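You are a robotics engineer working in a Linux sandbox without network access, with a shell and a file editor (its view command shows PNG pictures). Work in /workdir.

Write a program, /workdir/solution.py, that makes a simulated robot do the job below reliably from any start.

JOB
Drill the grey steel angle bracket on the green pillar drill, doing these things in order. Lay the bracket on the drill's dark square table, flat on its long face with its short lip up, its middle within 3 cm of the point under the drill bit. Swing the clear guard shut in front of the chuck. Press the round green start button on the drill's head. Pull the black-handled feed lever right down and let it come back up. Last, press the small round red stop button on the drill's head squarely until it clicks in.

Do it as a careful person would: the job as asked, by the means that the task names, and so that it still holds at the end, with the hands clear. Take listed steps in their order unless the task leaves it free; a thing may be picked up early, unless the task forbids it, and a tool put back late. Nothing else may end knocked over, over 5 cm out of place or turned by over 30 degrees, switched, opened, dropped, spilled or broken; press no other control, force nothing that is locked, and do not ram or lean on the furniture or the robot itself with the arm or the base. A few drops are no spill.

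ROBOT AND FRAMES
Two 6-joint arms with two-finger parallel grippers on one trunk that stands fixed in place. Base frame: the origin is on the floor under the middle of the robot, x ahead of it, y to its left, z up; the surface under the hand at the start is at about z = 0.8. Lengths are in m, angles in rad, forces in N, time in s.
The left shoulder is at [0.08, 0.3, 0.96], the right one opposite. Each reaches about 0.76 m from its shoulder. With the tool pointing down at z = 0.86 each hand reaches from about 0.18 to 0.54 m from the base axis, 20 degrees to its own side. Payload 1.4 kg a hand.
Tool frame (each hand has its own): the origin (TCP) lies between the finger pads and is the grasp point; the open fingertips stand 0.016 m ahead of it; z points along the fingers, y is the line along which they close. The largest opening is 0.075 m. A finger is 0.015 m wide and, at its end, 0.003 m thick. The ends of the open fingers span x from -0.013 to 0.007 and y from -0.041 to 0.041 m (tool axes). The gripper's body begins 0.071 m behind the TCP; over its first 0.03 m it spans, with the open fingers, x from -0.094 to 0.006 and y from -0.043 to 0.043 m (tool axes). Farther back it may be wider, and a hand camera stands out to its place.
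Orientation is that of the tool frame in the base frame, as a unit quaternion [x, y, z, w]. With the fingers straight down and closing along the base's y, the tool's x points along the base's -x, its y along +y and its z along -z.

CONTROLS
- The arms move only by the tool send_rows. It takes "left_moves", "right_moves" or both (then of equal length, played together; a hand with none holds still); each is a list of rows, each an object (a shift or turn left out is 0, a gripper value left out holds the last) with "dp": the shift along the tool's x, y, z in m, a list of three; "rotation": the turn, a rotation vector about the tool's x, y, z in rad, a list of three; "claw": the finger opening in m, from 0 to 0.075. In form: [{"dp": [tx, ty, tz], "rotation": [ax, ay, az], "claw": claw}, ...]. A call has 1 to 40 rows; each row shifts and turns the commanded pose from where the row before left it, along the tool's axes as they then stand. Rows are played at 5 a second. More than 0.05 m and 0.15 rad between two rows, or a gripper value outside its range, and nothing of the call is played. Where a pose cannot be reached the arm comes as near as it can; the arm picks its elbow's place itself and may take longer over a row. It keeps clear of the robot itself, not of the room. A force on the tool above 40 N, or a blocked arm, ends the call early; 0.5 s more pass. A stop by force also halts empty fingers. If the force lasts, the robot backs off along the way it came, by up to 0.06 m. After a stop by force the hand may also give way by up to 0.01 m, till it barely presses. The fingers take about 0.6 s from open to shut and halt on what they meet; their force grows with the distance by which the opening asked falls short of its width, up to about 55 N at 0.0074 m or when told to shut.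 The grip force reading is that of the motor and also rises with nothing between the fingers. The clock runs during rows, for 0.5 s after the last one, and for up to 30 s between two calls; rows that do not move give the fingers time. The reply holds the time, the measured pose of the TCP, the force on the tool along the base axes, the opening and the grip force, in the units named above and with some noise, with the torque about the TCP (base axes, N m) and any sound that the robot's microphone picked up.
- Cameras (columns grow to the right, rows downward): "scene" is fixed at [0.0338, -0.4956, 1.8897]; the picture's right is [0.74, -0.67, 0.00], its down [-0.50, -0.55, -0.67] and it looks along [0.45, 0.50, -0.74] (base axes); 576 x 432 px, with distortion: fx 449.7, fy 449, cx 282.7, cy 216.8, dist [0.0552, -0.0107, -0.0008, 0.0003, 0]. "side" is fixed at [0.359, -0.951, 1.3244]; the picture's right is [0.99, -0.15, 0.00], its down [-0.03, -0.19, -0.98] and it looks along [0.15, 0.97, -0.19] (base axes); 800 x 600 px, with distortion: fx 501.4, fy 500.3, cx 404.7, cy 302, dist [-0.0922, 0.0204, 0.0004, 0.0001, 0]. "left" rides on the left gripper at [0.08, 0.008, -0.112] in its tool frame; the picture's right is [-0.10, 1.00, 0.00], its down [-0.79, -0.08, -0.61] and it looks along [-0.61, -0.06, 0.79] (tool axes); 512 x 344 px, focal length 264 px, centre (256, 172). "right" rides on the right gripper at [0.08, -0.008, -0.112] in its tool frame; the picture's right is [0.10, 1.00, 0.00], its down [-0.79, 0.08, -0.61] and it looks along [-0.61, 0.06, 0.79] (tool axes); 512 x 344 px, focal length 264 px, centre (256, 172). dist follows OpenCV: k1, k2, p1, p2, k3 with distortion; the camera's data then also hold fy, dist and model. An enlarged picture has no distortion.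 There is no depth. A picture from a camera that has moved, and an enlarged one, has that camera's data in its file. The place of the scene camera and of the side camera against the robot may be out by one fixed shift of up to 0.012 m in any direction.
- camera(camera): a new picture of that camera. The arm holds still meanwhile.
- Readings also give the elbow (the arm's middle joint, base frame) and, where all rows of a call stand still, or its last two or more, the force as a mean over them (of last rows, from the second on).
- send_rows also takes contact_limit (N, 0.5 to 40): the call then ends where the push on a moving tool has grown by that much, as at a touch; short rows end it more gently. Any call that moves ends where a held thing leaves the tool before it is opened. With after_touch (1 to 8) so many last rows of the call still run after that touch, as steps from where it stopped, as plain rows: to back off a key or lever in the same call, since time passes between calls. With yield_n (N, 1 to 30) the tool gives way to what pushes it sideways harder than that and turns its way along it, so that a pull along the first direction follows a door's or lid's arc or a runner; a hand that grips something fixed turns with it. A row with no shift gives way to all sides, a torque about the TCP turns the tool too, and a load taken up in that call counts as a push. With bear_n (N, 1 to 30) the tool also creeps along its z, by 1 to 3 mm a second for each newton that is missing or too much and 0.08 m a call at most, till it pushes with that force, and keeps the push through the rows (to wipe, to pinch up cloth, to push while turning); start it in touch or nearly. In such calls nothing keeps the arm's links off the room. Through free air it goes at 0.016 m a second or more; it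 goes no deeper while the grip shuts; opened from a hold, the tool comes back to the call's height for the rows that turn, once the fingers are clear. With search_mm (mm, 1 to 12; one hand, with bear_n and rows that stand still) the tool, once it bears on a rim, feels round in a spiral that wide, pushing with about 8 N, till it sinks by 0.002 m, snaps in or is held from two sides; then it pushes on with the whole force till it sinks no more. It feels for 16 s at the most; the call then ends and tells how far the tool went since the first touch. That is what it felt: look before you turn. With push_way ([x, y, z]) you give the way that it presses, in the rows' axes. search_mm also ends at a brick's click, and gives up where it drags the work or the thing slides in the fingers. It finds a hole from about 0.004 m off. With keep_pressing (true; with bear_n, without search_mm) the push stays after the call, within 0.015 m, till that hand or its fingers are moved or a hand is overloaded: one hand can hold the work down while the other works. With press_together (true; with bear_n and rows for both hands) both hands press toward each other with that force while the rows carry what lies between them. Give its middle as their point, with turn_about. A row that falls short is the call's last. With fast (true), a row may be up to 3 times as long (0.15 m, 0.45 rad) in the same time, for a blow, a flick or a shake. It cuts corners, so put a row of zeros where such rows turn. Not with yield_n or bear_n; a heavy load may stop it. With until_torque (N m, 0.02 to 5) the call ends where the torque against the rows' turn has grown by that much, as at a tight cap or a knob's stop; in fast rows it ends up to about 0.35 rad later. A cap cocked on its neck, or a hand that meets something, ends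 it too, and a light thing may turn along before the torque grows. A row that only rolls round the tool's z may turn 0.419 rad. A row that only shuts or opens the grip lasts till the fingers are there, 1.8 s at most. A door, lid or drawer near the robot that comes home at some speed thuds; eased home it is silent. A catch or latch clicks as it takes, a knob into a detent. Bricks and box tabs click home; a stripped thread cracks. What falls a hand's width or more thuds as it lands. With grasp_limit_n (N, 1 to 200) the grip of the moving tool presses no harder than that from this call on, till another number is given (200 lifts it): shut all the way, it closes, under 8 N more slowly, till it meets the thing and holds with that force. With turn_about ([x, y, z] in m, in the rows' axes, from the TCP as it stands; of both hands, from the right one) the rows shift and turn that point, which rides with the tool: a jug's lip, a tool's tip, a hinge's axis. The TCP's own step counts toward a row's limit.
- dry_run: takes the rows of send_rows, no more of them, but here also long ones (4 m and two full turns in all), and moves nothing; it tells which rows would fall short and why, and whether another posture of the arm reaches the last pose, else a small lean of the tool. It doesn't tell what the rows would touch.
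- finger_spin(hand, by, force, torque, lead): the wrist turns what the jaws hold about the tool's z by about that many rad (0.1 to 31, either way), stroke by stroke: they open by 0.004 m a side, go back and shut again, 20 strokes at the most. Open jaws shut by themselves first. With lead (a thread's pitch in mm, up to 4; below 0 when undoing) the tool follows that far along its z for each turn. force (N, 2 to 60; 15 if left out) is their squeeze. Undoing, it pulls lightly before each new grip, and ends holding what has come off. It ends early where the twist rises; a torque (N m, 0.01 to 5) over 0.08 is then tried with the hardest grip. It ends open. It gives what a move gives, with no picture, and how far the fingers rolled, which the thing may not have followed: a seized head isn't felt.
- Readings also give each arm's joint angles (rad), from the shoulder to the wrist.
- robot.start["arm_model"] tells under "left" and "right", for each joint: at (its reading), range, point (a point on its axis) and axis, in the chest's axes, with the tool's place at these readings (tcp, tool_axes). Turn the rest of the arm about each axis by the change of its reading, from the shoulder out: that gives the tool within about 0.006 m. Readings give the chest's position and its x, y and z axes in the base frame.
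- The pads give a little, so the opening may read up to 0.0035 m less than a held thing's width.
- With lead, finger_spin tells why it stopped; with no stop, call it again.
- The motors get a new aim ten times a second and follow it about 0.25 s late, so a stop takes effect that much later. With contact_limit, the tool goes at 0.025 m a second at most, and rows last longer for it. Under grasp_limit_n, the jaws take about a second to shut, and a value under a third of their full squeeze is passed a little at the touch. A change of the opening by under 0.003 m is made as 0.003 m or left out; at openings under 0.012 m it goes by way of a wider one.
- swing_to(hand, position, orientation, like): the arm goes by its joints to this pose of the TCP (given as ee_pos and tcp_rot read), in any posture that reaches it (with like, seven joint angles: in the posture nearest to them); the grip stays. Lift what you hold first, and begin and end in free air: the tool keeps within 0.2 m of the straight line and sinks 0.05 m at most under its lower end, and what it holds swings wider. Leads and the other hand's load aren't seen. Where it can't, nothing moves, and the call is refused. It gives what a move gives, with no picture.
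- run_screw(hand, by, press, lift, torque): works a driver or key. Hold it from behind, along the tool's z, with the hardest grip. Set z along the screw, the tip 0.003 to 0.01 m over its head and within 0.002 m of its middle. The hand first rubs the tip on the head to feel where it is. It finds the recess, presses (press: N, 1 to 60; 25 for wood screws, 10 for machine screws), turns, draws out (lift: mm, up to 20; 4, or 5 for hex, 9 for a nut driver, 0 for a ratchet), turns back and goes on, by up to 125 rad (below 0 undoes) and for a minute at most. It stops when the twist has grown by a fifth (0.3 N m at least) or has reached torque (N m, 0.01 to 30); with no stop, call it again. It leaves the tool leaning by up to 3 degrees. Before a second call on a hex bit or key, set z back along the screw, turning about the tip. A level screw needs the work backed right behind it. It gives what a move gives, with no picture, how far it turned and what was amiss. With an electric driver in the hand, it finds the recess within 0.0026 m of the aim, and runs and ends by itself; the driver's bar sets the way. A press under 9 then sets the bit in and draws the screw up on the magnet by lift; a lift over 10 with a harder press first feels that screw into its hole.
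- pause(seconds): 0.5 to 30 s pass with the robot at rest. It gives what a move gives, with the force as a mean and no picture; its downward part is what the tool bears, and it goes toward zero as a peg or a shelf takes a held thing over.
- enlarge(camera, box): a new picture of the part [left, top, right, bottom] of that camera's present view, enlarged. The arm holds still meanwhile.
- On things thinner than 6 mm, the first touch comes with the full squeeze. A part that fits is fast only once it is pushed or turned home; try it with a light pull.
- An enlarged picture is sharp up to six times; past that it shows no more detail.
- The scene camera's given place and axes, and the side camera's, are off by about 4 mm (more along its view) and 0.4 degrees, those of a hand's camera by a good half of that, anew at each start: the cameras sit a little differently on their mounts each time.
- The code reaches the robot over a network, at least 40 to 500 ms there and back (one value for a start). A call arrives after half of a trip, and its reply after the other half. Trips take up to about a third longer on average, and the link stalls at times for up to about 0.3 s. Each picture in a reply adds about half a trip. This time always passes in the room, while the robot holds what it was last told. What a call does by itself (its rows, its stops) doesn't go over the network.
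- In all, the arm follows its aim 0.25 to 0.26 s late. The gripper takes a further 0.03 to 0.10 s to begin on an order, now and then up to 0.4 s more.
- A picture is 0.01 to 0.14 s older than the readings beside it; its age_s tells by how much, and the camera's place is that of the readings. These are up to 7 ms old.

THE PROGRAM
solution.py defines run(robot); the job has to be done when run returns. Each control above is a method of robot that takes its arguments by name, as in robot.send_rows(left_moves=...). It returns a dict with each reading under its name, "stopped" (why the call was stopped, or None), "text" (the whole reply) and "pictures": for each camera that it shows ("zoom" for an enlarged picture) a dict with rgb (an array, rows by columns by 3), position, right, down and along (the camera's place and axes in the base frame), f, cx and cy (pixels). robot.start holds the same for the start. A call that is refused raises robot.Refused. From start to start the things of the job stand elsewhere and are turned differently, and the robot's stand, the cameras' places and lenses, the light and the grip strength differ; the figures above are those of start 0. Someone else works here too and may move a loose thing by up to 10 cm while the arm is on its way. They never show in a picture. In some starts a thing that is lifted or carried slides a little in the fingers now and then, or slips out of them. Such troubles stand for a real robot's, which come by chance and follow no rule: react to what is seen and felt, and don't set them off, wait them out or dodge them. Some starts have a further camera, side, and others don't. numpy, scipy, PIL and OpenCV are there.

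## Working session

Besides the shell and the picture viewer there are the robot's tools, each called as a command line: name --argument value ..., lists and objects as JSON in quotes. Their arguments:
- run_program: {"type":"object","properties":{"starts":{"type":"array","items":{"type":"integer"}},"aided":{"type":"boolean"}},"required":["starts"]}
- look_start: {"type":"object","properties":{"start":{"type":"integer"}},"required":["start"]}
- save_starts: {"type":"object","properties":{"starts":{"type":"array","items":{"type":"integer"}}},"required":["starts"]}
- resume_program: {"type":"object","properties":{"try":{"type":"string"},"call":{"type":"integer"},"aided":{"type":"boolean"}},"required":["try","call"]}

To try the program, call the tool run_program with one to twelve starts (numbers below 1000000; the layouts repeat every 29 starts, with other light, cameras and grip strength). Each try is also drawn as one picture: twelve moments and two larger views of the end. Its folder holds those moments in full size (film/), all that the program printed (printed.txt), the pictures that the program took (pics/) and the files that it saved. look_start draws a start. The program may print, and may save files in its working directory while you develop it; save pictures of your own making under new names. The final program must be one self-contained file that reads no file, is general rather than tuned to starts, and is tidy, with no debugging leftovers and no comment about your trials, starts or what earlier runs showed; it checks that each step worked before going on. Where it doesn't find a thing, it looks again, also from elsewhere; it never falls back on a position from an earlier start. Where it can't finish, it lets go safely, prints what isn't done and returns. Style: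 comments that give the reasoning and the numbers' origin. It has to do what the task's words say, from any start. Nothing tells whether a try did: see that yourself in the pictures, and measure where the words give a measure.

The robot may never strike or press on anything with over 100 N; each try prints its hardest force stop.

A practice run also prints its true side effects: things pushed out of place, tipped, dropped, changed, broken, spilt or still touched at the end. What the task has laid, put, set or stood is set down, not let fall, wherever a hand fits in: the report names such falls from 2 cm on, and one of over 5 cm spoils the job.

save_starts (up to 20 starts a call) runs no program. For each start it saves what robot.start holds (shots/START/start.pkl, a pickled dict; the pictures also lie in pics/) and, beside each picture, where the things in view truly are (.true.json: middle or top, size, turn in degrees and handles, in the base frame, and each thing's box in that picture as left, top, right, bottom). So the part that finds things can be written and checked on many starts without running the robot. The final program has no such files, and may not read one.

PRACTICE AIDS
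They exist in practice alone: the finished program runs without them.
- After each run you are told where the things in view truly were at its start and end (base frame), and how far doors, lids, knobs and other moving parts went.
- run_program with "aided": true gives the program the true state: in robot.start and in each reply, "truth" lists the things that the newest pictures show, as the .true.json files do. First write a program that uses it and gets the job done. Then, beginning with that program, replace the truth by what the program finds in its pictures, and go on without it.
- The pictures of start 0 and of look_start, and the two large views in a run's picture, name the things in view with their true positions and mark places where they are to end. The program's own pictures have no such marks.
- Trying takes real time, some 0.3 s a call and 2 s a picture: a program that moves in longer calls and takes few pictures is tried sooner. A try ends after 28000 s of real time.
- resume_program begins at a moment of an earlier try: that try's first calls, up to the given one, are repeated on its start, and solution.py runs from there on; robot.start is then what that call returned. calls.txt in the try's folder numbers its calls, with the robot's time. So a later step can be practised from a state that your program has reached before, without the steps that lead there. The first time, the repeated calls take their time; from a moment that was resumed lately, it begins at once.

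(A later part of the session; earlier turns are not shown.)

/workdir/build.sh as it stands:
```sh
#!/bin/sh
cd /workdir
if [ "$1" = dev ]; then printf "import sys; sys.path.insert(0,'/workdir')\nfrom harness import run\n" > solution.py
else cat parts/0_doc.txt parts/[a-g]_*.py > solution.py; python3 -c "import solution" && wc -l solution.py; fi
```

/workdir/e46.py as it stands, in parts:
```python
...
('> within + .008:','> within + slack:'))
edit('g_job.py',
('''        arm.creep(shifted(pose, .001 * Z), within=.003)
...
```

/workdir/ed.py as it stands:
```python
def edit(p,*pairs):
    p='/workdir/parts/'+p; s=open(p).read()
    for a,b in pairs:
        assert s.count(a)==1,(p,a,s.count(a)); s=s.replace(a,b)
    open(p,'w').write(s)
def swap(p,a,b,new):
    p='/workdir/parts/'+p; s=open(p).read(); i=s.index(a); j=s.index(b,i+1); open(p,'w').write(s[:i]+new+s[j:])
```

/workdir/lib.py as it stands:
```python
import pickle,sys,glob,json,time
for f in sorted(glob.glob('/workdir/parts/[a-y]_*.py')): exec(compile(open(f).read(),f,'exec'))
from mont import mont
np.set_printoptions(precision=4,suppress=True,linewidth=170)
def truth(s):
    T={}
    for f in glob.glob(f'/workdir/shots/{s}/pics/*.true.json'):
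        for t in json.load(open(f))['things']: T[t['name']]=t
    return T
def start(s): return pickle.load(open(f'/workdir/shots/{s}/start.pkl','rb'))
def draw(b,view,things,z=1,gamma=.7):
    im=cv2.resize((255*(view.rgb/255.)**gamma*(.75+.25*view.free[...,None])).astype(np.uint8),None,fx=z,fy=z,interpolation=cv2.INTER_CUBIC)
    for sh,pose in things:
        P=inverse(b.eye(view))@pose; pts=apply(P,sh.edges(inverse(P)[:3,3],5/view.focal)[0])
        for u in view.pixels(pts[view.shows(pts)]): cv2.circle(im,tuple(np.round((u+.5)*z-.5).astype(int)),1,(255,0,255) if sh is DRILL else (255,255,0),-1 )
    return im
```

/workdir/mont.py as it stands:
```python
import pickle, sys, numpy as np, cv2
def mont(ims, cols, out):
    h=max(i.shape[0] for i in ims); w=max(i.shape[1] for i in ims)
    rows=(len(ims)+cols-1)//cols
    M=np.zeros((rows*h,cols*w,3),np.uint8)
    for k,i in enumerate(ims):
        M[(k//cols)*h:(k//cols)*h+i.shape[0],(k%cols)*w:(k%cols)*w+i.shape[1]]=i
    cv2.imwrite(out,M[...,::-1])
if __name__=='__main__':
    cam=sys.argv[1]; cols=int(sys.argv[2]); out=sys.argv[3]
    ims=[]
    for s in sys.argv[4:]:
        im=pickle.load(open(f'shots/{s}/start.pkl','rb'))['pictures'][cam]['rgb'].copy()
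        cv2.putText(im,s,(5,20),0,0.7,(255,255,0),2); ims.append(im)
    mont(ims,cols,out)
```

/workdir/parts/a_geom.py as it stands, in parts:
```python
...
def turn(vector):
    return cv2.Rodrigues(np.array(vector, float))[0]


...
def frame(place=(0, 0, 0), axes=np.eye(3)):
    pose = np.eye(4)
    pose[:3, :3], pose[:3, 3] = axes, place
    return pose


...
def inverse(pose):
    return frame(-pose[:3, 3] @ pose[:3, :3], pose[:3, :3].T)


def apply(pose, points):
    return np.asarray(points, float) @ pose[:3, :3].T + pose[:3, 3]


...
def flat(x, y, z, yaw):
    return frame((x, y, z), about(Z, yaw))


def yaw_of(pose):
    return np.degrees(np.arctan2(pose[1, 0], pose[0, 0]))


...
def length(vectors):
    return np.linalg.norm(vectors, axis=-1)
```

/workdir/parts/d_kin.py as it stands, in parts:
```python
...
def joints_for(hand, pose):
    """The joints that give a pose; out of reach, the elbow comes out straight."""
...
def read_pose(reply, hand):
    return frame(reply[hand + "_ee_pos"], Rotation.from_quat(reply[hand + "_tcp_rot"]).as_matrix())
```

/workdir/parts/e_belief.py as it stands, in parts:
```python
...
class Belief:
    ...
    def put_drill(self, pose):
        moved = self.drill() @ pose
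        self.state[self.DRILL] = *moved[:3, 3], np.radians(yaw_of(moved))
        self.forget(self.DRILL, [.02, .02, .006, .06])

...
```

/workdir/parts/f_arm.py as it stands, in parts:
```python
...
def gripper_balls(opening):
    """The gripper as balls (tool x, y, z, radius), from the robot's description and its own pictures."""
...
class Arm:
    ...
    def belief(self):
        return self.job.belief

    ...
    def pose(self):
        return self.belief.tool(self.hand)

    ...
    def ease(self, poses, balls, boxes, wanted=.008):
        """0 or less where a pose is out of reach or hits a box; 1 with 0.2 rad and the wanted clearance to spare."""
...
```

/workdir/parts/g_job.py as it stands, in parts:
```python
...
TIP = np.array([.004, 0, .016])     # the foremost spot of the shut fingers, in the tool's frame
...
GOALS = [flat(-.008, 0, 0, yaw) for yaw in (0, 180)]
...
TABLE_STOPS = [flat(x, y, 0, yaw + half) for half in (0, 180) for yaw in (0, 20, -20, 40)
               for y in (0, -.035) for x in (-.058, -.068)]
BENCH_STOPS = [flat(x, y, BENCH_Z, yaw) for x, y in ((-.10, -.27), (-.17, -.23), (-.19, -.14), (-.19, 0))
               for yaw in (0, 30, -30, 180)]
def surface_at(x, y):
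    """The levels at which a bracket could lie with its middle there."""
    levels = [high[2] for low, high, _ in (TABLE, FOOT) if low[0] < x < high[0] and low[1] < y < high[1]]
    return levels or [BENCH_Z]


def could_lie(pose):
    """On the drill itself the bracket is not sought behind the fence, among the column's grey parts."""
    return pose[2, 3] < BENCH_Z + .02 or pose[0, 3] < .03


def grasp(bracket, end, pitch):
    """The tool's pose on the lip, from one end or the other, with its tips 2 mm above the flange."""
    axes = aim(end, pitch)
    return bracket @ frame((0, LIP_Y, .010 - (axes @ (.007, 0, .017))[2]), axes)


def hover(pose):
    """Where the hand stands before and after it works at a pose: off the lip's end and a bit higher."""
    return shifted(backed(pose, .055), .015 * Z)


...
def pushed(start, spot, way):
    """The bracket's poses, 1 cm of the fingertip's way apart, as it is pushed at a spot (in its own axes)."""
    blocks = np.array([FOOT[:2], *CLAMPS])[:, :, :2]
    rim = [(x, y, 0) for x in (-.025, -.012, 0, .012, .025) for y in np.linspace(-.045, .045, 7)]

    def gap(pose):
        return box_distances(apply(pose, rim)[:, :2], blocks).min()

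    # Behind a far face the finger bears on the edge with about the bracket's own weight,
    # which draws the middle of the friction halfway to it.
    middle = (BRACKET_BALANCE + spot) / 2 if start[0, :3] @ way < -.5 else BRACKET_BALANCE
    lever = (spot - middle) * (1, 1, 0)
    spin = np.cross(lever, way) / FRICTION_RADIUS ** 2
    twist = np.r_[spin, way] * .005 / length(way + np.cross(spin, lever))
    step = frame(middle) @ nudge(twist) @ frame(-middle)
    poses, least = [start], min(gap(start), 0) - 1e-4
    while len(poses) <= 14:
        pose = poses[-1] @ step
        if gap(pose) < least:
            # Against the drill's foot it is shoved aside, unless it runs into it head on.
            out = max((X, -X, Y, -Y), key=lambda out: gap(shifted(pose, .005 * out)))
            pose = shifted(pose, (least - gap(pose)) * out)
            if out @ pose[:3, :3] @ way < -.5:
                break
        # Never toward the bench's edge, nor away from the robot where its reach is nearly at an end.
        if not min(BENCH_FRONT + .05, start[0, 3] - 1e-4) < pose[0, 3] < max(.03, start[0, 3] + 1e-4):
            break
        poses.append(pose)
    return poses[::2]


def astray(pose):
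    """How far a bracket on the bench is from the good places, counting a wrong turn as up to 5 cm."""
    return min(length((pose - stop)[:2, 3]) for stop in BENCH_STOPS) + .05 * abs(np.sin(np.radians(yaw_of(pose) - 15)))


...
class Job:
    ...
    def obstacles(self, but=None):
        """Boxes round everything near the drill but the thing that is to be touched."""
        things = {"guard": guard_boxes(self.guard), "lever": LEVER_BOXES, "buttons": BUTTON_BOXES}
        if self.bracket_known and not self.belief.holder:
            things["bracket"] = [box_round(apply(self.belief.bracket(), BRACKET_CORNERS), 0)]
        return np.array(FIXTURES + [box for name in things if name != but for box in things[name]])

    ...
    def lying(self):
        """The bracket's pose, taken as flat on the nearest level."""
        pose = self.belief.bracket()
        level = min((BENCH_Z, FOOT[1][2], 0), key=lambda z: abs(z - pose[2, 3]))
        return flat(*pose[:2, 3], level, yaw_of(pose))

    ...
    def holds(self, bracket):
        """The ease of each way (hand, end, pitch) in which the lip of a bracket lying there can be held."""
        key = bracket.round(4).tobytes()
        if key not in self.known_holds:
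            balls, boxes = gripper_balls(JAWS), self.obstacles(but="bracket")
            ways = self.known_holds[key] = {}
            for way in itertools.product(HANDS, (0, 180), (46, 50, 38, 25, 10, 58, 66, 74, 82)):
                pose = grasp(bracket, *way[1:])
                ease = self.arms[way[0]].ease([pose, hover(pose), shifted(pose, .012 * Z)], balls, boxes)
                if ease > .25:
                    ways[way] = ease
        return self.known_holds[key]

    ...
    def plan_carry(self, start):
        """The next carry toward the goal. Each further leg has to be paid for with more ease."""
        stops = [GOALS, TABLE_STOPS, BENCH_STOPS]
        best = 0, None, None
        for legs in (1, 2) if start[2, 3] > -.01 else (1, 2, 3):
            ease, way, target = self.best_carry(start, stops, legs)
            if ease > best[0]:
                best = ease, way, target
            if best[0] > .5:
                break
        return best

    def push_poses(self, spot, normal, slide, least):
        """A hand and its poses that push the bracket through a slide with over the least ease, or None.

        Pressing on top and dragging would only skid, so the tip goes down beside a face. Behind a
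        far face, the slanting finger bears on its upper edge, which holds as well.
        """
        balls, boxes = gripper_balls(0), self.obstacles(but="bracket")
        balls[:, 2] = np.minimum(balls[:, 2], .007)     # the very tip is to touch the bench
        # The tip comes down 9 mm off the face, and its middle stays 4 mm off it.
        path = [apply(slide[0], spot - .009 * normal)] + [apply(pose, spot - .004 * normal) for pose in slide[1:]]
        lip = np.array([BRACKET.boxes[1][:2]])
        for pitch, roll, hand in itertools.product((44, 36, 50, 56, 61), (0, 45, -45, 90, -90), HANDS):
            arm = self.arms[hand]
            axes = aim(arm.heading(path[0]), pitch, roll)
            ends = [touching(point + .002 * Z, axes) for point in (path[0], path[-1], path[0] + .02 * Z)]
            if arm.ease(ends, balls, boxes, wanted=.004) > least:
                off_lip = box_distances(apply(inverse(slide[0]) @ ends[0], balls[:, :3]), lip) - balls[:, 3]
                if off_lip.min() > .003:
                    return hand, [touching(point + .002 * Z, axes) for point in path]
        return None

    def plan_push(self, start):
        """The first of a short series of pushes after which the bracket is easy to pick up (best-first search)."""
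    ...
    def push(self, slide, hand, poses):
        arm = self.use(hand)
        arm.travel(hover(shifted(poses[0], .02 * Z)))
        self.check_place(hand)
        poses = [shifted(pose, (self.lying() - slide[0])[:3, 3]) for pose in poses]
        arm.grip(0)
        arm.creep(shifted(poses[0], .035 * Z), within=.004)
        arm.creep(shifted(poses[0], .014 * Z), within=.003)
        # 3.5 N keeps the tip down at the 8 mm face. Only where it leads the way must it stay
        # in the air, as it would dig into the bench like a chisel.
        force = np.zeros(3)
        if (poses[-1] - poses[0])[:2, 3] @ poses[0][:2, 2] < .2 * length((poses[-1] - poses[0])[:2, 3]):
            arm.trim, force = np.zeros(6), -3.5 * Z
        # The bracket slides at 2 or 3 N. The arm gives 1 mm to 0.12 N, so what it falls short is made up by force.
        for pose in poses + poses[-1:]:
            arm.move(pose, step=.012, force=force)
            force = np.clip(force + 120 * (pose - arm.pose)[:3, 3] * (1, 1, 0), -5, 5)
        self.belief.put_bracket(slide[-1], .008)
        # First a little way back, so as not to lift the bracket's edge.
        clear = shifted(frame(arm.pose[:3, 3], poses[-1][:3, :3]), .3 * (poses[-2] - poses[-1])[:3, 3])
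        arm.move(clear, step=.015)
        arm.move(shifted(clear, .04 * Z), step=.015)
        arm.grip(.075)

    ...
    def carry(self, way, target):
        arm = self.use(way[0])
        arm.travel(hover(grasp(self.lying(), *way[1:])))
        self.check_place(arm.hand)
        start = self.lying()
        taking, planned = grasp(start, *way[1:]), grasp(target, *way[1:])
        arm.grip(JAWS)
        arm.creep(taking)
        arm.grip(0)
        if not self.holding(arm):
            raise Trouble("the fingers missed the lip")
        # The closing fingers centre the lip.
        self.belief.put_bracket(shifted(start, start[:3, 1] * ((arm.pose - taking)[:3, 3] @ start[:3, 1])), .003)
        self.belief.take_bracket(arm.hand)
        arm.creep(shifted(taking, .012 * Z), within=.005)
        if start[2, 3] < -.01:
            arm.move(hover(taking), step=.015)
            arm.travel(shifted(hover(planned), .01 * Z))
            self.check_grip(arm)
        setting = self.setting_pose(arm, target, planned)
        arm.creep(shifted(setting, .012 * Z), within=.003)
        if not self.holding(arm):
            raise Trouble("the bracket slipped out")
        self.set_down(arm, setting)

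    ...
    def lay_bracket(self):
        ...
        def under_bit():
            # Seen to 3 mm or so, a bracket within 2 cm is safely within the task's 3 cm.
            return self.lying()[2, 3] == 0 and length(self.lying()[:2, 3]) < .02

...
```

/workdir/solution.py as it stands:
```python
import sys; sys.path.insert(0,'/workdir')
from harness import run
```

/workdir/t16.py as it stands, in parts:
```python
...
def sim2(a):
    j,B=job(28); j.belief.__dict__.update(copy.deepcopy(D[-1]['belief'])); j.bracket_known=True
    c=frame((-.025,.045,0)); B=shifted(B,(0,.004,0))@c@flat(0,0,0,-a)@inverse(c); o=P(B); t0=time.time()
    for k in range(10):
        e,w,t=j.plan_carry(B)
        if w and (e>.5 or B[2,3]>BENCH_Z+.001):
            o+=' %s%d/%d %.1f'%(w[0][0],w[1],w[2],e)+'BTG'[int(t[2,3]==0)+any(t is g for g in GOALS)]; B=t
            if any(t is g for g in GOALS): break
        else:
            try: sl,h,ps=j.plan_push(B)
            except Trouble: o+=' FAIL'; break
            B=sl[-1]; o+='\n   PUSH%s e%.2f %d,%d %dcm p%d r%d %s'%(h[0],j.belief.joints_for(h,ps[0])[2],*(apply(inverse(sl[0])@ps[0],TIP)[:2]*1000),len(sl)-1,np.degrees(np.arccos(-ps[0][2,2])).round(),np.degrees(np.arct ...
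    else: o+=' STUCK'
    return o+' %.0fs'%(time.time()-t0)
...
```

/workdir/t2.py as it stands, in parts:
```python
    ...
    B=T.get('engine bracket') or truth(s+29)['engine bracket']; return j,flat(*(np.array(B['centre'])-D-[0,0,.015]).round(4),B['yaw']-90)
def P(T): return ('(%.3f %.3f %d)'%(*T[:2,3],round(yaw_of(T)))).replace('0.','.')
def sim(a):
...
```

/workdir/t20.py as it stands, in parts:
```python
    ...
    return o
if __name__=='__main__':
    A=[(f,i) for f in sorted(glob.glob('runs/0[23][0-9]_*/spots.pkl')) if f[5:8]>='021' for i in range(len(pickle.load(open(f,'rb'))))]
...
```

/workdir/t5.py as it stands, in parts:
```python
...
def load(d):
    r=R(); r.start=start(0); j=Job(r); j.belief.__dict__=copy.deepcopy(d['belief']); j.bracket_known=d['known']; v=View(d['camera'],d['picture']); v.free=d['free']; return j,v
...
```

```bash
cd /workdir; cat > t22.py <<'E'
from lib import *
class R: pass
ST=start(0)
def job(D):
    r=R(); r.start=ST; j=Job(r); j.belief.put_drill(frame(np.array([*D,.92])-j.belief.state[:3])); j.known_holds={}; return j
def row(a):
    D,yaw=a; j=job(D); o=[]
    for x in (0,-.015,-.03,-.045,-.06,-.075):
        s=''
        for y in np.arange(.08,-.081,-.01):
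            e,w,t=j.plan_carry(flat(x,y,0,yaw)); s+='.' if not w else (w[0][0].upper() if any(t is g for g in GOALS) else w[0][0])
        o.append(s)
    return o
if __name__=='__main__':
    import multiprocessing as mp
    Y=(-20,0,20,40)
    for D in ((.7,0),(.7,.05),(.7,-.05),(.65,0),(.65,.05),(.65,-.05)):
        O=mp.Pool(2).map(row,[(D,y) for y in Y]); print(D,Y)
        for l in zip(*O): print('   '.join(l))
E
OMP_NUM_THREADS=1 python3 t22.py
```

```text
(0.7, 0) (-20, 0, 20, 40)
.................   ......LLLLLLLLLLR   ...RLLLLLLRRRRRRR   RRRRRRRRRRRRRRRRR
........LLLLLLLLL   .....RLLLLLLLLLLL   ...LLLLLLLLLLLRRR   LLLLLRRRRRRRRRRRR
........LLLLLLLLL   .....RLLLLLLLLLLL   RLLLLLLLLLLLLLLLR   LLLLLLRRRRRRRRRRR
.......LLLLLLLLLL   LLRLLLLLLLLLLLLLL   LLLLLLLLLLLLLLLLL   LLLLLRRRRRRRRRRRR
LL.....LLLLLLLLLL   LLLLLLLLLLLLLLLLL   LLLLLLLLLLLLLLLLL   LLLLRRRRRRRRRRRRR
LLLLLLLLLLLLLLLLL   LLLLLLLLLLLLLLLLL   LLLLLLLLLLLLLLLLL   LLLLLRRRRRRRRRRRR
(0.7, 0.05) (-20, 0, 20, 40)
.................   ......LLLLLLLLLLL   ...LLLLLLLLLLLLLL   LLLLLLLLrrrrrrrrr
........LLLLLLLLL   ......LLLLLLLLLLL   ...LLLLLLLLLLLLLL   LLLLLLLLLLrrrrrrr
........LLLLLLLLL   ......LLLLLLLLLLL   LLLLLLLLLLLLLLLLL   LLLLLLLLLLLrrrrrr
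.......LLLLLLLLLL   LLLLLLLLLLLLLLLLL   LLLLLLLLLLLLLLLLL   LLLLLLLLLLLrrrrrr
LL.....LLLLLLLLLL   LLLLLLLLLLLLLLLLL   LLLLLLLLLLLLLLLLL   LLLLLLLLLLLLrrrrr
LLLLLLLLLLLLLLLLL   LLLLLLLLLLLLLLLLL   LLLLLLLLLLLLLLLLL   LLLLLLLLLLLLrrrrr
(0.7, -0.05) (-20, 0, 20, 40)
.................   .....RLRRRRRRRRRR   ...RRRRRRRRRRRRRR   RRRRRRRRRRRRRRRRR
........lLLLLRRRR   .....RRRRRRRRRRRR   ...RRRRRRRRRRRRRR   RRRRRRRRRRRRRRRRR
........LLLRRRRRR   .....RRRRRRRRRRRR   LRRRRRRRRRRRRRRRR   RRRRRRRRRRRRRRRRR
.......RLRRRRRRRR   LRRRRRRRRRRRRRRRR   RRRRRRRRRRRRRRRRR   RRRRRRRRRRRRRRRRR
LL.....RRRRRRRRRR   RLLRRRRRRRRRRRRRR   RRRRRRRRRRRRRRRRR   RRRRRRRRRRRRRRRRR
LLRRRRRRRRRRRRRRR   RRRRRRRRRRRRRRRRR   RRRRRRRRRRRRRRRRR   RRRRRRRRRRRRRRRRR
(0.65, 0) (-20, 0, 20, 40)
.................   .....RRRRLRRRLLLR   ...RRRRRRRRRRRRRR   RRRRRRRRRRRRRRRRR
........LLLLRLLLL   .....RRRRRRRRRRRR   ...LRRRRRRRRRRRRR   LRRRRRRRRRRRRRRRR
........LLRRRRRRR   .....RRRRRRRRRRRR   RLLLRRRRRRRRRRRRR   RRRRRRRRRRRRRRRRR
.......RLRRRRRRRR   LRRLLLRRRRRRRRRRR   RRRRRRRRRRRRRRRRR   RRRRRRRRRRRRRRRRR
LL.....RRRRRRRRRR   RLLRRRRRRRRRRRRRR   RRRRRRRRRRRRRRRRR   RRRRRRRRRRRRRRRRR
LLLLLLLRRRRRRRRRR   RRRRRRRRRRRRRRRRR   RRRRRRRRRRRRRRRRR   RRRRRRRRRRRRRRRRR
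(0.65, 0.05) (-20, 0, 20, 40)
.................   ......LLLLLLLLLLL   ...RLLLLLLLLLLLLL   LLLLLLLLLRRRRRRRR
........LLLLLLLLL   .....RLLLLLLLLLLL   ...LLLLLLLLLLLLLL   LLLLLLLLLRRRRRRRR
........LLLLLLLLL   .....RLLLLLLLLLLL   RLLLLLLLLLLLLLLLL   LLLLLLLLLLRRRRRRR
.......LLLLLLLLLL   LLRLLLLLLLLLLLLLL   LLLLLLLLLLLLLLLLL   LLLLLLLLLLRRRRRRR
LL.....LLLLLLLLLL   LLLLLLLLLLLLLLLLL   LLLLLLLLLLLLLLLLL   LLLLLLLLLLLRRRRRR
LLLLLLLLLLLLLLLLL   LLLLLLLLLLLLLLLLL   LLLLLLLLLLLLLLLLL   LLLLLLLLLLLRRRRRR
(0.65, -0.05) (-20, 0, 20, 40)
.................   .....RRRRLLLRLLRR   ...RRRRRRRRRRRRRR   RRRRRRRRRRRRRRRRR
........LLLRRRRRR   .....RRRRRRRRRRRR   ...RRRRRRRRRRRRRR   RRRRRRRRRRRRRRRRR
........LRRRRRRRR   .....RRRRRRRRRRRR   LRRRRRRRRRRRRRRRR   RRRRRRRRRRRRRRRRR
.......RRRRRRRRRR   LRRRRRRRRRRRRRRRR   RRRRRRRRRRRRRRRRR   RRRRRRRRRRRRRRRRR
LL.....RRRRRRRRRR   RLLRRRRRRRRRRRRRR   RRRRRRRRRRRRRRRRR   RRRRRRRRRRRRRRRRR
LRRRRRRRRRRRRRRRR   RRRRRRRRRRRRRRRRR   RRRRRRRRRRRRRRRRR   RRRRRRRRRRRRRRRRR
```

```bash
cd /workdir; cat > t23.py <<'E'
from lib import *
L=pickle.load(open('runs/%s/calls.pkl'%sys.argv[1],'rb')); h=sys.argv[2]; cmd=read_pose(L[0][2],h)
for i,(n,k,o) in enumerate(L):
    for r in k.get(h+'_moves',[]): cmd=cmd@frame(r.get('dp',(0,0,0)),turn(r.get('rotation',(0,0,0))))
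    if int(sys.argv[3])<=i<=int(sys.argv[4]) and h+'_moves' in k:
        p=read_pose(o,h); print(i,p[:3,3],((cmd-p)[:3,3]*1000).round(1),np.degrees(joints_for(h,p)).round(1),np.degrees(joints_for(h,cmd)-joints_for(h,p)).round(1),o[h+'_force'],[l[:60] for l in o['text'].split('\n') if 'reach' in l or 'itself' in l])
E
python3 t23.py 049_start2952 left 45 62; grep -n "" runs/049_start2952/dev.txt | sed -n '/#201/,$p' | grep -v "gauge\|find_bracket\|finish" | cut -c1-150 | sed 's/  */ /g' | sed -n 9,28p; python3 - <<'E'
import pickle
L=pickle.load(open('/workdir/runs/049_start2952/calls.pkl','rb')); last=None
for i,(n,k,o) in enumerate(L):
    for t in o.get('truth',[]) or []:
        if t['name']=='chuck guard' and t.get('now')!=last: last=t.get('now'); print(i,last)
E
```

```text
45 [0.5885 0.0258 1.0021] [-0.   0.2  7.9] [-31.1  36.7  65.6  26.5   3.5  38.9] [ 0.1 -0.8  0.2 -0.3 -0.3  0.2] [8.9, -5.6, 2.8] []
47 [0.589  0.0257 1.0015] [-0.5  0.3  8.5] [-31.   36.7  65.9  26.1   3.4  39.1] [ 0.  -0.8 -0.1  0.1 -0.2 -0. ] [6.0, -3.0, 1.6] []
48 [0.5952 0.0219 0.998 ] [ 3.  -0.9 -3. ] [-31.   38.4  64.2  25.8   3.4  39.1] [ 0.1  1.  -1.   0.2 -0.1  0.1] [-5.0, 2.9, -0.7] []
49 [0.6084 0.0148 0.9909] [ 1.7  0.8 -5.1] [-30.9  42.1  59.9  25.6   3.2  39.2] [ 0.2  0.9 -0.7  0.5 -0.2  0.1] [-6.7, 2.3, -2.8] []
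50 [0.6169 0.0115 0.9824] [ 1.8  0.7 -5.3] [-30.8  44.8  57.3  25.6   3.2  39.2] [ 0.2  1.2 -1.4  1.1 -0.3  0.2] [-6.6, 3.7, -2.1] []
51 [0.6267 0.0069 0.9756] [ 1.2  0.6 -5.5] [-30.6  48.3  52.4  27.1   2.7  39.4] [ 0.1  1.  -0.9  0.7 -0.1  0.2] [-5.6, 1.9, -0.9] []
52 [0.6269 0.0068 0.9677] [ 1.3  0.8 -8.1] [-30.6  48.6  53.6  25.9   2.8  39.3] [ 0.2  0.7  0.2 -0.4 -0.3  0.2] [1.0, -0.6, 1.9] []
53 [0.6258 0.007  0.9455] [1.8 0.5 1.3] [-30.6  48.7  58.2  21.6   2.8  39.3] [ 0.2  0.2 -0.6  0.2 -0.2  0.3] [-3.7, 1.9, 0.0] []
54 [0.626  0.0074 0.9485] [ 2.2 -0.2  6. ] [-30.6  48.6  57.7  22.    3.   39.4] [ 0.2 -0.1 -0.7  0.1 -0.3  0.1] [-1.7, 1.0, -1.2] []
55 [0.6271 0.0067 0.9529] [ 1.4 -0.1  6.8] [-30.6  48.5  57.2  22.2   2.7  39.4] [ 0.1 -0.4 -0.2 -0.1 -0.1  0.1] [8.1, -4.9, 1.1] []
56 [0.6285 0.0062 0.9442] [0.3 0.3 1.5] [-30.6  48.8  58.9  19.8   2.8  39.4] [ 0.1 -0.4  0.6 -0.7 -0.2  0.1] [3.7, -3.3, 0.7] []
57 [0.6413 0.0049 0.9532] [ 1.4  0.9 -8.4] [-30.   51.2  53.5  21.4   2.4  39.5] [ 0.2  1.5 -1.6  1.3 -0.4  0.4] [-6.5, 3.8, -0.4] []
58 [0.6517 0.0058 0.9519] [ 1.3  1.2 -7.2] [-29.4  54.7  47.1  24.7   2.   39.9] [ 0.2  1.2 -1.2  0.9 -0.3  0.3] [-9.4, 5.0, -1.8] []
59 [0.6517 0.0057 0.9521] [ 1.3  1.4 -7.4] [-29.4  54.7  47.   24.7   2.   39.9] [ 0.2  1.2 -1.1  0.9 -0.3  0.4] [-7.4, 4.5, -1.1] []
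60 [0.6507 0.0049 0.9606] [-0.2  1.  -3.5] [-29.5  54.8  44.9  26.9   2.1  40. ] [ 0.1  0.3 -0.1  0.3 -0.3  0.2] [-3.6, 1.9, -0.8] []
61 [0.6492 0.0062 1.0017] [ 0.5  0.2 -4.7] [-29.5  57.1  31.3  38.    2.1  39.9] [ 0.1  1.2 -1.7  1.3 -0.3  0.2] [-8.4, 4.3, -2.1] []
62 [0.6485 0.0067 0.9969] [ 1.2 -0.3  0.1] [-29.4  57.9  30.2  39.1   1.8  40. ] [ 0.   0.4 -0.6  0.1 -0.   0.2] [-2.0, 1.3, -0.2] []
119: spot True [0.98, 0.98, 0.98] (-0.195 0.269 -0.120 y-131) true (-0.195 0.267 -0.120 y-131 t0)
121: spot True [0.98, 0.73] (-0.202 0.266 -0.119 y-131) true (-0.195 0.267 -0.120 y-131 t0)
122:#236 t462 carry ('left', 180, 46) (-0.190 0.000 -0.120 y180)
123: place [0.97] (-0.202 0.266 -0.119 y-131) true (-0.195 0.267 -0.120 y-131 t0)
124: creep l #248 [ 2.7 -1. 1.1] [ 0.4 -0.4 -0. ] trim [ 0.2 -0.6 0.1 0.2 -0.2 0.4]
126: grip [0.94] (-0.224 0.002 -0.044 y179) [ -2.7 1.4 179.4] moved [ 0.3 0.1 -1.5] [-2. 0. 1.] true (-0.216 0.001 -0.047 y-179 t2)
127:#256 t490 set_down 
129: spot True [1.0, 0.87] (-0.190 -0.004 -0.119 y-178) true (-0.182 -0.005 -0.120 y-178 t0)
130:#265 t511 carry ('right', 180, 74) (-0.008 0.000 0.000 y180)
131: place [0.87] (-0.190 -0.005 -0.119 y-179) true (-0.182 -0.005 -0.120 y-178 t0)
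132: creep r #275 [ 2.9 1.3 -0.9] [-0.1 -0.7 0.7] trim [-0. 0.6 -0.5 0.1 0.1 -0. ]
134: grip [0.97] (-0.055 0.003 0.064 y-180) [ 4.1 2.6 -179.7] moved [ 0.1 -0.3 0.3] [-3. -0. 2.] true (-0.053 0.003 0.063 y-180 t3)
135:#283 t539 set_down 
138: spot True [0.95, 0.85] (-0.005 0.000 0.000 y179) true (-0.004 0.001 0.000 y-180 t0)
139:#291 t550 shut_guard 
141: guard True 100 true 100.0
142: ! 310 ['heard: click']
144: guard True 0 true -0.0
147: spot True [0.91, 0.88, 0.88] (-0.005 0.000 0.000 y179) true (-0.004 0.001 0.000 y-180 t0)
148:#317 t601 switch 
0 90.0
208 93.1
209 94.3
210 95.4
211 95.6
212 98.0
213 99.7
214 100.0
301 99.9
302 89.2
303 74.2
304 58.9
305 45.7
306 35.2
307 21.8
308 7.6
309 3.4
310 -0.0
```

```bash
cd /workdir; cat > e47.py <<'E'
from ed import *
edit('g_job.py',
('''    blocks = np.array([FOOT[:2], *CLAMPS])[:, :, :2]
    rim =''','''    # Its middle stays 3 cm or more from the table's edges and 5 cm from the bench's, and it is not sent
    # away from the robot where the reach is nearly at an end. If it lies beyond that, it must not get worse.
    if on_table(start):
        blocks, low, high = [FENCE[:2]], (-.07, -.06), (0, .06)
    else:
        blocks, low, high = [FOOT[:2], *CLAMPS], (BENCH_FRONT + .05, -.45), (.03, .33)
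    low, high = np.minimum(low, start[:2, 3] - .001), np.maximum(high, start[:2, 3] + .001)
    rim ='''),
('''apply(pose, rim)[:, :2], blocks).min()''','''apply(pose, rim)[:, :2], np.array(blocks)[:, :, :2]).min()'''),
('''            # Against the drill's foot it is shoved aside''','''            # Against a block it is shoved aside'''),
('''        # Never toward the bench's edge, nor away from the robot where its reach is nearly at an end.
        if not min(BENCH_FRONT + .05, start[0, 3] - 1e-4) < pose[0, 3] < max(.03, start[0, 3] + 1e-4):
''','''        if (pose[:2, 3] < low).any() or (pose[:2, 3] > high).any():
'''),
('''    """How far a bracket on the bench is from the good places, counting a wrong turn as up to 5 cm."""
    return min(length((pose - stop)[:2, 3]) for stop in BENCH_STOPS) + .05 * abs(np.sin(np.radians(yaw_of(pose) - 15)))
''','''    """How far a bracket is from the good places on its level, counting a wrong turn as up to 5 cm."""
    away = min(length((pose - stop)[:2, 3]) for stop in (TABLE_STOPS if on_table(pose) else BENCH_STOPS))
    return away + .05 * abs(np.sin(np.radians(yaw_of(pose) - 15)))
'''),
('''def could_lie(pose):''','''def on_table(pose):
    return pose[2, 3] > -.01


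def could_lie(pose):'''),
('(1, 2) if start[2, 3] > -.01 else','(1, 2) if on_table(start) else'),
('        if start[2, 3] < -.01:\n','        if not on_table(start):\n'),
('return self.lying()[2, 3] == 0 and','return on_table(self.lying()) and'),
('''        lip = np.array([BRACKET.boxes[1][:2]])
''','''        if on_table(slide[0]) and not all(0 in surface_at(x, y) for x, y, _ in path):
            return None
        lip = np.array([BRACKET.boxes[1][:2]])
'''),
('''        # 3.5 N keeps the tip down at the 8 mm face. Only where it leads the way must it stay
        # in the air, as it would dig into the bench like a chisel.
        force = np.zeros(3)
        if (poses[-1] - poses[0])[:2, 3] @ poses[0][:2, 2] < .2 * length((poses[-1] - poses[0])[:2, 3]):
            arm.trim, force = np.zeros(6), -3.5 * Z
''','''        # 3.5 N keeps the tip down at the 8 mm face. Where it leads the way it would dig in like a chisel,
        # so there it only gets the 1 N with which the joints' friction holds an arm up as it reaches out.
        way = (poses[-1] - poses[0])[:2, 3]
        arm.trim, force = np.zeros(6), -Z * (1 if way @ poses[0][:2, 2] > .2 * length(way) else 3.5)
'''))
E
python3 e47.py && ./build.sh && ./build.sh dev
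cat > t24.py <<'E'
from lib import *
from t22 import job
def P(T): return ('(%.3f %.3f %d)'%(*T[:2,3],round(yaw_of(T)))).replace('0.','.')
def sim(a):
    D,B=a; j=job(D); B=flat(B[0],B[1],0,B[2]); t0=time.time(); o=P(B); n=0
    for k in range(9):
        if on_table(B) and length(B[:2,3])<.02: break
        e,w,t=j.plan_carry(B)
        if w and (e>.5 or B[2,3]>BENCH_Z+.001):
            o+=' %s%d/%d %.1f'%(w[0][0],w[1],w[2],e)+'BTG'[int(t[2,3]==0)+any(t is g for g in GOALS)]; B=t
        else:
            try: sl,h,ps=j.plan_push(B)
            except Trouble: o+=' FAIL'; break
            n+=1; B=sl[-1]; o+=' PUSH%s e%.1f %d,%d %dcm p%d r%d %s'%(h[0],j.arms[h].ease([ps[0],ps[-1]],gripper_balls(0)[gripper_balls(0)[:,2]<-.01],j.obstacles(),wanted=.01),*(apply(inverse(sl[0])@ps[0],TIP)[:2]*1000),len(sl)-1,np.degrees(np.arccos(-ps[0][2,2])).round(),np.degrees(np.arctan2(ps[0][2,1],-ps[0][2,0])).round(),P(B))
    else: o+=' STUCK'
    return D,n,o,time.time()-t0
if __name__=='__main__':
    import multiprocessing as mp
    A=[(D,B) for D in ((.7,0),(.65,-.05),(.7,.05)) for B in ((-.03,.046,7),(-.005,.035,0),(-.01,.05,15),(-.005,.06,20),(-.03,.06,0),(-.03,.03,-15),(-.045,.045,-20),(-.015,.02,-20),(-.003,-.04,-10))]
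    for s,n,o,t in mp.Pool(2).map(sim,A,1): print(s,o,'%.0fs'%t)
E
OMP_NUM_THREADS=1 python3 t24.py
```

```text
1584 solution.py
(0.7, 0) (-.030 .046 7) PUSHr e1.0 -34,-35 2cm p44 r-90 (-.020 .048 21) l0/82 0.8G 0s
(0.7, 0) (-.005 .035 0) PUSHr e0.0 34,-20 6cm p61 r90 (-.051 .052 -29) PUSHl e0.8 -34,-20 4cm p44 r45 (-.024 .044 -2) PUSHl e0.3 34,7 4cm p61 r45 (-.064 .045 -2) l0/74 1.0G 9s
(0.7, 0) (-.010 .050 15) FAIL 0s
(0.7, 0) (-.005 .060 20) FAIL 0s
(0.7, 0) (-.030 .060 0) PUSHl e0.9 34,8 4cm p56 r90 (-.070 .060 0) l0/74 1.0G 1s
(0.7, 0) (-.030 .030 -15) PUSHr e1.0 -33,-36 4cm p44 r-90 (-.010 .029 13) l0/74 1.0G 0s
(0.7, 0) (-.045 .045 -20) PUSHr e1.0 -34,-35 6cm p44 r-90 (-.015 .045 23) l0/74 1.0G 2s
(0.7, 0) (-.015 .020 -20) PUSHr e1.0 -34,-35 3cm p44 r90 (-.000 .017 1) 0s
(0.7, 0) (-.003 -.040 -10) l0/74 0.8G 0s
(0.65, -0.05) (-.030 .046 7) PUSHr e1.0 -33,-35 2cm p44 r90 (-.020 .048 21) r0/82 0.8G 1s
(0.65, -0.05) (-.005 .035 0) PUSHr e0.9 34,8 6cm p56 r-90 (-.065 .035 0) r0/74 1.0G 0s
(0.65, -0.05) (-.010 .050 15) PUSHr e0.7 34,-19 5cm p56 r-90 (-.051 .052 -9) PUSHl e1.0 -34,-36 3cm p44 r45 (-.036 .052 12) r0/82 0.8G 1s
(0.65, -0.05) (-.005 .060 20) PUSHr e0.1 34,21 7cm p61 r90 (-.059 .027 38) r0/74 1.0G 0s
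(0.65, -0.05) (-.030 .060 0) PUSHr e0.1 34,21 4cm p61 r90 (-.066 .055 10) r0/74 1.0G 1s
(0.65, -0.05) (-.030 .030 -15) PUSHr e1.0 -33,-36 4cm p44 r90 (-.010 .029 13) r0/74 1.0G 0s
(0.65, -0.05) (-.045 .045 -20) PUSHr e1.0 -33,-36 6cm p44 r90 (-.015 .045 23) r0/74 1.0G 2s
(0.65, -0.05) (-.015 .020 -20) PUSHr e1.0 -34,-35 3cm p44 r90 (-.000 .017 1) 1s
(0.65, -0.05) (-.003 -.040 -10) r0/74 0.8G 0s
(0.7, 0.05) (-.030 .046 7) PUSHl e1.0 -34,-35 2cm p50 r45 (-.020 .048 21) l0/82 0.8G 0s
(0.7, 0.05) (-.005 .035 0) FAIL 0s
(0.7, 0.05) (-.010 .050 15) FAIL 0s
(0.7, 0.05) (-.005 .060 20) FAIL 0s
(0.7, 0.05) (-.030 .060 0) PUSHl e0.9 34,8 4cm p56 r90 (-.070 .060 0) l0/74 1.0G 1s
(0.7, 0.05) (-.030 .030 -15) PUSHl e1.0 -34,-36 4cm p50 r45 (-.010 .029 13) l0/74 1.0G 0s
(0.7, 0.05) (-.045 .045 -20) PUSHl e1.0 -34,-36 6cm p50 r45 (-.015 .045 23) l0/74 1.0G 1s
(0.7, 0.05) (-.015 .020 -20) PUSHl e1.0 -34,-36 3cm p50 r45 (-.000 .017 1) 0s
(0.7, 0.05) (-.003 -.040 -10) l0/74 0.8G 0s
```

```bash
cd /workdir; cat > e48.py <<'E'
from ed import *
edit('g_job.py',
('''def grasp(bracket, end, pitch):
    """The tool's pose on the lip, from one end or the other, with its tips 2 mm above the flange."""
    axes = aim(end, pitch)
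    return bracket @ frame((0, LIP_Y, .010 - (axes @ (.007, 0, .017))[2]), axes)
''','''def grasp(bracket, end, pitch, short):
    """The tool's pose on the lip, from either end and that far short of its middle, the tips 2 mm above the flange."""
    axes = aim(end, pitch)
    return bracket @ frame((short if end else -short, LIP_Y, .010 - (axes @ (.007, 0, .017))[2]), axes)
'''),
('''        """The ease of each way (hand, end, pitch) in which the lip of a bracket lying there can be held."""
''','''        """The ease of each way (hand, end, pitch, short) in which the lip of a bracket lying there can be held."""
'''),
('''            for way in itertools.product(HANDS, (0, 180), (46, 50, 38, 25, 10, 58, 66, 74, 82)):
                pose = grasp(bracket, *way[1:])
''','''            # Under the open guard only the lip's near end can be reached. Held there the bracket may droop,
            # which does no harm just above the table; still, that is the last choice.
            manners = [(pitch, 0) for pitch in (46, 50, 38, 25, 10, 58, 66, 74, 82)]
            manners += [(pitch, short) for short in (.015, .029) for pitch in (66, 74, 82) if on_table(bracket)]
            for hand, end, (pitch, short) in itertools.product(HANDS, (0, 180), manners):
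                pose = grasp(bracket, end, pitch, short)
'''),
('self.arms[way[0]].ease([pose, hover(pose)','self.arms[hand].ease([pose, hover(pose)'),
('ways[way] = ease','ways[hand, end, pitch, short] = .25 - short if short else ease'))
E
python3 e48.py && ./build.sh && ./build.sh dev; sed -i 's/for D in ((.7,0),(.7,.05),(.7,-.05),(.65,0),(.65,.05),(.65,-.05))/for D in ((.7,0),(.7,.05),(.65,-.05))/; s/Y=(-20,0,20,40)/Y=(-20,-10,0,10,20)/; s/(w\[0\]\[0\].upper() if any/(str(int(w[3]*100)) if w[3] else w[0][0].upper() if any/' t22.py; OMP_NUM_THREADS=1 python3 t22.py; OMP_NUM_THREADS=1 python3 t24.py | grep "PUSH\|FAIL"; grep -h -B3 -A6 "moved$\|is gone" runs/0[34]*/dev.txt | grep "spot True\|place" | cut -c1-120 | tail -20
```

```text
1588 solution.py
(0.7, 0) (-20, -10, 0, 10, 20)
.........11111111   .......LLLLLLLLRR   .....1LLLLLLLLLLR   ..22RLLLLLLLLRRRR   221RLLLLLLRRRRRRR
........LLLLLLLLL   .......LLLLLLLLLL   2..22RLLLLLLLLLLL   2211RLLLLLLLLLLLL   111LLLLLLLLLLLRRR
222.....LLLLLLLLL   222222LLLLLLLLLLL   11111RLLLLLLLLLLL   11LLLLLLLLLLLLLLL   RLLLLLLLLLLLLLLLR
1122222LLLLLLLLLL   111111LLLLLLLLLLL   LLRLLLLLLLLLLLLLL   LLLLLLLLLLLLLLLLL   LLLLLLLLLLLLLLLLL
LL11111LLLLLLLLLL   LLLLLLLLLLLLLLLLL   LLLLLLLLLLLLLLLLL   LLLLLLLLLLLLLLLLL   LLLLLLLLLLLLLLLLL
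LLLLLLLLLLLLLLLLL   LLLLLLLLLLLLLLLLL   LLLLLLLLLLLLLLLLL   LLLLLLLLLLLLLLLLL   LLLLLLLLLLLLLLLLL
(0.7, 0.05) (-20, -10, 0, 10, 20)
.........11111111   .......LLLLLLLLLL   ......LLLLLLLLLLL   ..22LLLLLLLLLLLLL   221LLLLLLLLLLLLLL
........LLLLLLLLL   .......LLLLLLLLLL   2..222LLLLLLLLLLL   2211LLLLLLLLLLLLL   111LLLLLLLLLLLLLL
222.....LLLLLLLLL   222222LLLLLLLLLLL   111111LLLLLLLLLLL   11LLLLLLLLLLLLLLL   LLLLLLLLLLLLLLLLL
1122222LLLLLLLLLL   111111LLLLLLLLLLL   LLLLLLLLLLLLLLLLL   LLLLLLLLLLLLLLLLL   LLLLLLLLLLLLLLLLL
LL11111LLLLLLLLLL   LLLLLLLLLLLLLLLLL   LLLLLLLLLLLLLLLLL   LLLLLLLLLLLLLLLLL   LLLLLLLLLLLLLLLLL
LLLLLLLLLLLLLLLLL   LLLLLLLLLLLLLLLLL   LLLLLLLLLLLLLLLLL   LLLLLLLLLLLLLLLLL   LLLLLLLLLLLLLLLLL
(0.65, -0.05) (-20, -10, 0, 10, 20)
.........11111111   .......LLLRRRRRRR   .....RRRRLLLRLLRR   ..22RRRRRLLLRRRRR   221RRRRRRRRRRRRRR
........LLLRRRRRR   .......RRRRRRLLLR   2..22RRRRRRRRRRRR   2211RRRRRRRRRRRRR   111RRRRRRRRRRRRRR
222.....LRRRRRRRR   222222RRRRRRRRRRR   11111RRRRRRRRRRRR   11LRRRRRRRRRRRRRR   LRRRRRRRRRRRRRRRR
1122222RRRRRRRRRR   111111RRRRRRRRRRR   LRRRRRRRRRRRRRRRR   RRRLRRRRRRRRRRRRR   RRRRRRRRRRRRRRRRR
LL11111RRRRRRRRRR   RLRRRRRRRRRRRRRRR   RLLRRRRRRRRRRRRRR   RRRRRRRRRRRRRRRRR   RRRRRRRRRRRRRRRRR
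LRRRRRRRRRRRRRRRR   RRRRRRRRRRRRRRRRR   RRRRRRRRRRRRRRRRR   RRRRRRRRRRRRRRRRR   RRRRRRRRRRRRRRRRR
(0.7, 0) (-.005 .035 0) PUSHr e0.0 34,-20 6cm p61 r90 (-.051 .052 -29) l0/82 0.2G 3s
(0.7, 0) (-.030 .030 -15) PUSHr e1.0 -33,-36 4cm p44 r-90 (-.010 .029 13) l0/74 1.0G 0s
(0.7, 0) (-.015 .020 -20) PUSHr e1.0 -34,-35 3cm p44 r90 (-.000 .017 1) 0s
(0.65, -0.05) (-.005 .035 0) PUSHr e0.9 34,8 6cm p56 r-90 (-.065 .035 0) r0/74 1.0G 0s
(0.65, -0.05) (-.030 .030 -15) PUSHr e1.0 -33,-36 4cm p44 r90 (-.010 .029 13) r0/74 1.0G 0s
(0.65, -0.05) (-.015 .020 -20) PUSHr e1.0 -34,-35 3cm p44 r90 (-.000 .017 1) 0s
(0.7, 0.05) (-.005 .035 0) FAIL 0s
(0.7, 0.05) (-.030 .030 -15) PUSHl e1.0 -34,-36 4cm p50 r45 (-.010 .029 13) l0/74 1.0G 0s
(0.7, 0.05) (-.015 .020 -20) PUSHl e1.0 -34,-36 3cm p50 r45 (-.000 .017 1) 0s
   spot True [0.91, 0.7] (-0.165 -0.203 -0.119 y15) true (-0.163 -0.204 -0.120 y16 t0)
   spot True [0.92, 0.92, 0.92] (-0.111 -0.226 -0.120 y-0) true (-0.109 -0.226 -0.120 y0 t0)
   spot True [1.0, 0.8] (-0.112 -0.228 -0.119 y-0) true (-0.109 -0.226 -0.120 y0 t0)
   spot True [0.98, 0.98, 0.98] (-0.075 -0.317 -0.120 y-0) true (-0.074 -0.317 -0.120 y0 t0)
   spot True [0.99, 0.78] (-0.075 -0.318 -0.119 y0) true (-0.074 -0.317 -0.120 y0 t0)
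   spot True [0.98, 0.83] (0.102 -0.232 -0.120 y0) true (0.104 -0.230 -0.120 y0 t0)
   spot True [1.0, 0.86, 0.27] (0.082 -0.287 -0.120 y6) true (0.082 -0.287 -0.120 y6 t0)
   spot True [1.0, 0.81] (0.082 -0.287 -0.119 y6) true (0.082 -0.287 -0.120 y6 t0)
   spot True [0.85, 0.85, 0.85] (-0.143 -0.165 -0.120 y-0) true (-0.141 -0.165 -0.120 y0 t0)
   spot True [0.97, 0.77] (-0.147 -0.168 -0.119 y-0) true (-0.141 -0.165 -0.120 y0 t0)
```

```bash
cd /workdir; grep -n "gauge" runs/049_start2952/dev.txt | head -8; printf "import sys; sys.path.insert(0,'/workdir')\nfrom harness import resume\nrun=resume('049_start2952',42)\n" > solution.py
```

```text
3:   gauge #7 scene q0.96 [0. 0. 0.] [0. 0. 0.]
5:   gauge #9 right q0.96 [ 1.7 -2.8  0.3] [-13.  11.  -8.]
6:   gauge #11 right q0.91 [-0.2 -0.3  0. ] [ 3. -2. -2.]
10:   gauge #26 right q0.90 [-0.1  0.2  0.3] [1. 2. 0.]
13:   gauge #40 left q0.98 [0.  1.9 3.2] [-2.  8.  8.]
14:   gauge #42 left q0.83 [-0.1  0.4  0.2] [0. 2. 0.]
16:   gauge #44 left q0.89 [0.1 0.  0. ] [ 0. -2. -1.]
25:   gauge #65 right q0.95 [ 0.2 -0.  -0.1] [-1. -0. -0.]
```

resume_program --try "049_start2952" --call 42 --aided true

```text
start 2952: the program ran to its end; ended at 324 s after 140 calls; force stops 0; side effects: none; picture: runs/050_start2952/film.png
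truly, at the start (base frame, m): engine bracket middle [0.591, -0.226, 0.815], turned 90.0 degrees; drill table top [0.7, 0.0, 0.92], turned -90.0 degrees; chuck guard middle [0.683, 0.117, 1.076], turned to 90.0 degrees (shut 0.0, open 100.0); pillar drill start button middle [0.626, 0.028, 1.25], slid to -0.0 (shut 0.0, open 0.004); drill feed lever middle [0.641, -0.089, 1.305], turned to -0.0 degrees (shut 0.0, open 100.0); pillar drill stop button middle [0.626, -0.028, 1.25], slid to -0.0 (shut 0.0, open 0.004); hand tools drawer middle [0.653, -0.2, 0.659], slid to 0.0 (shut 0.0, open 0.359); wire wheel start button middle [0.631, -0.61, 0.86], slid to -0.0 (shut 0.0, open 0.004); pressed parts bin middle [0.72, 0.57, 0.84], turned -90.0 degrees; wire wheel stop button middle [0.631, -0.665, 0.86], slid to -0.0 (shut 0.0, open 0.004)
truly, at the end (base frame, m): engine bracket middle [0.692, 0.003, 0.935], turned 91.0 degrees; drill table top [0.7, 0.0, 0.92], turned -90.0 degrees; chuck guard middle [0.664, 0.014, 1.076], turned to 0.0 degrees (shut 0.0, open 100.0); pillar drill start button middle [0.626, 0.028, 1.25], slid to -0.0 (shut 0.0, open 0.004); drill feed lever middle [0.641, -0.089, 1.305], turned to -0.0 degrees (shut 0.0, open 100.0); pillar drill stop button middle [0.626, -0.028, 1.25], slid to -0.0 (shut 0.0, open 0.004); wire wheel start button middle [0.631, -0.61, 0.86], slid to -0.0 (shut 0.0, open 0.004)
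truly, parts that move: chuck guard turns from 0 (shut) to 100 (open) degrees: 90 at the start, 0 to 90 on the way, 0 at the end; pillar drill start button slides from 0 (shut) to 4 (open) mm: -0 at the start, -0 to 4 on the way, -0 at the end; drill feed lever turns from 0 (shut) to 100 (open) degrees: -0 at the start, -0 to 80.1 on the way, -0 at the end; pillar drill stop button slides from 0 (shut) to 4 (open) mm: -0 at the start, -0 to 4 on the way, -0 at the end; hand tools drawer slides from 0 (shut) to 359 (open) mm: 0 at the start, 0 to 0 on the way, 0 at the end; wire wheel start button slides from 0 (shut) to 4 (open) mm: -0 at the start, -0 to -0 on the way, -0 at the end; wire wheel stop button slides from 0 (shut) to 4 (open) mm: -0 at the start, -0 to -0 on the way, -0 at the end; drill chuck turns from 0 (shut) to 360 (open) degrees: 0 at the start, 0 to 339781 on the way, 339781 at the end
The bracket is drilled and the drill is stopped.
calls 183 t 324.1 cpu 22
```

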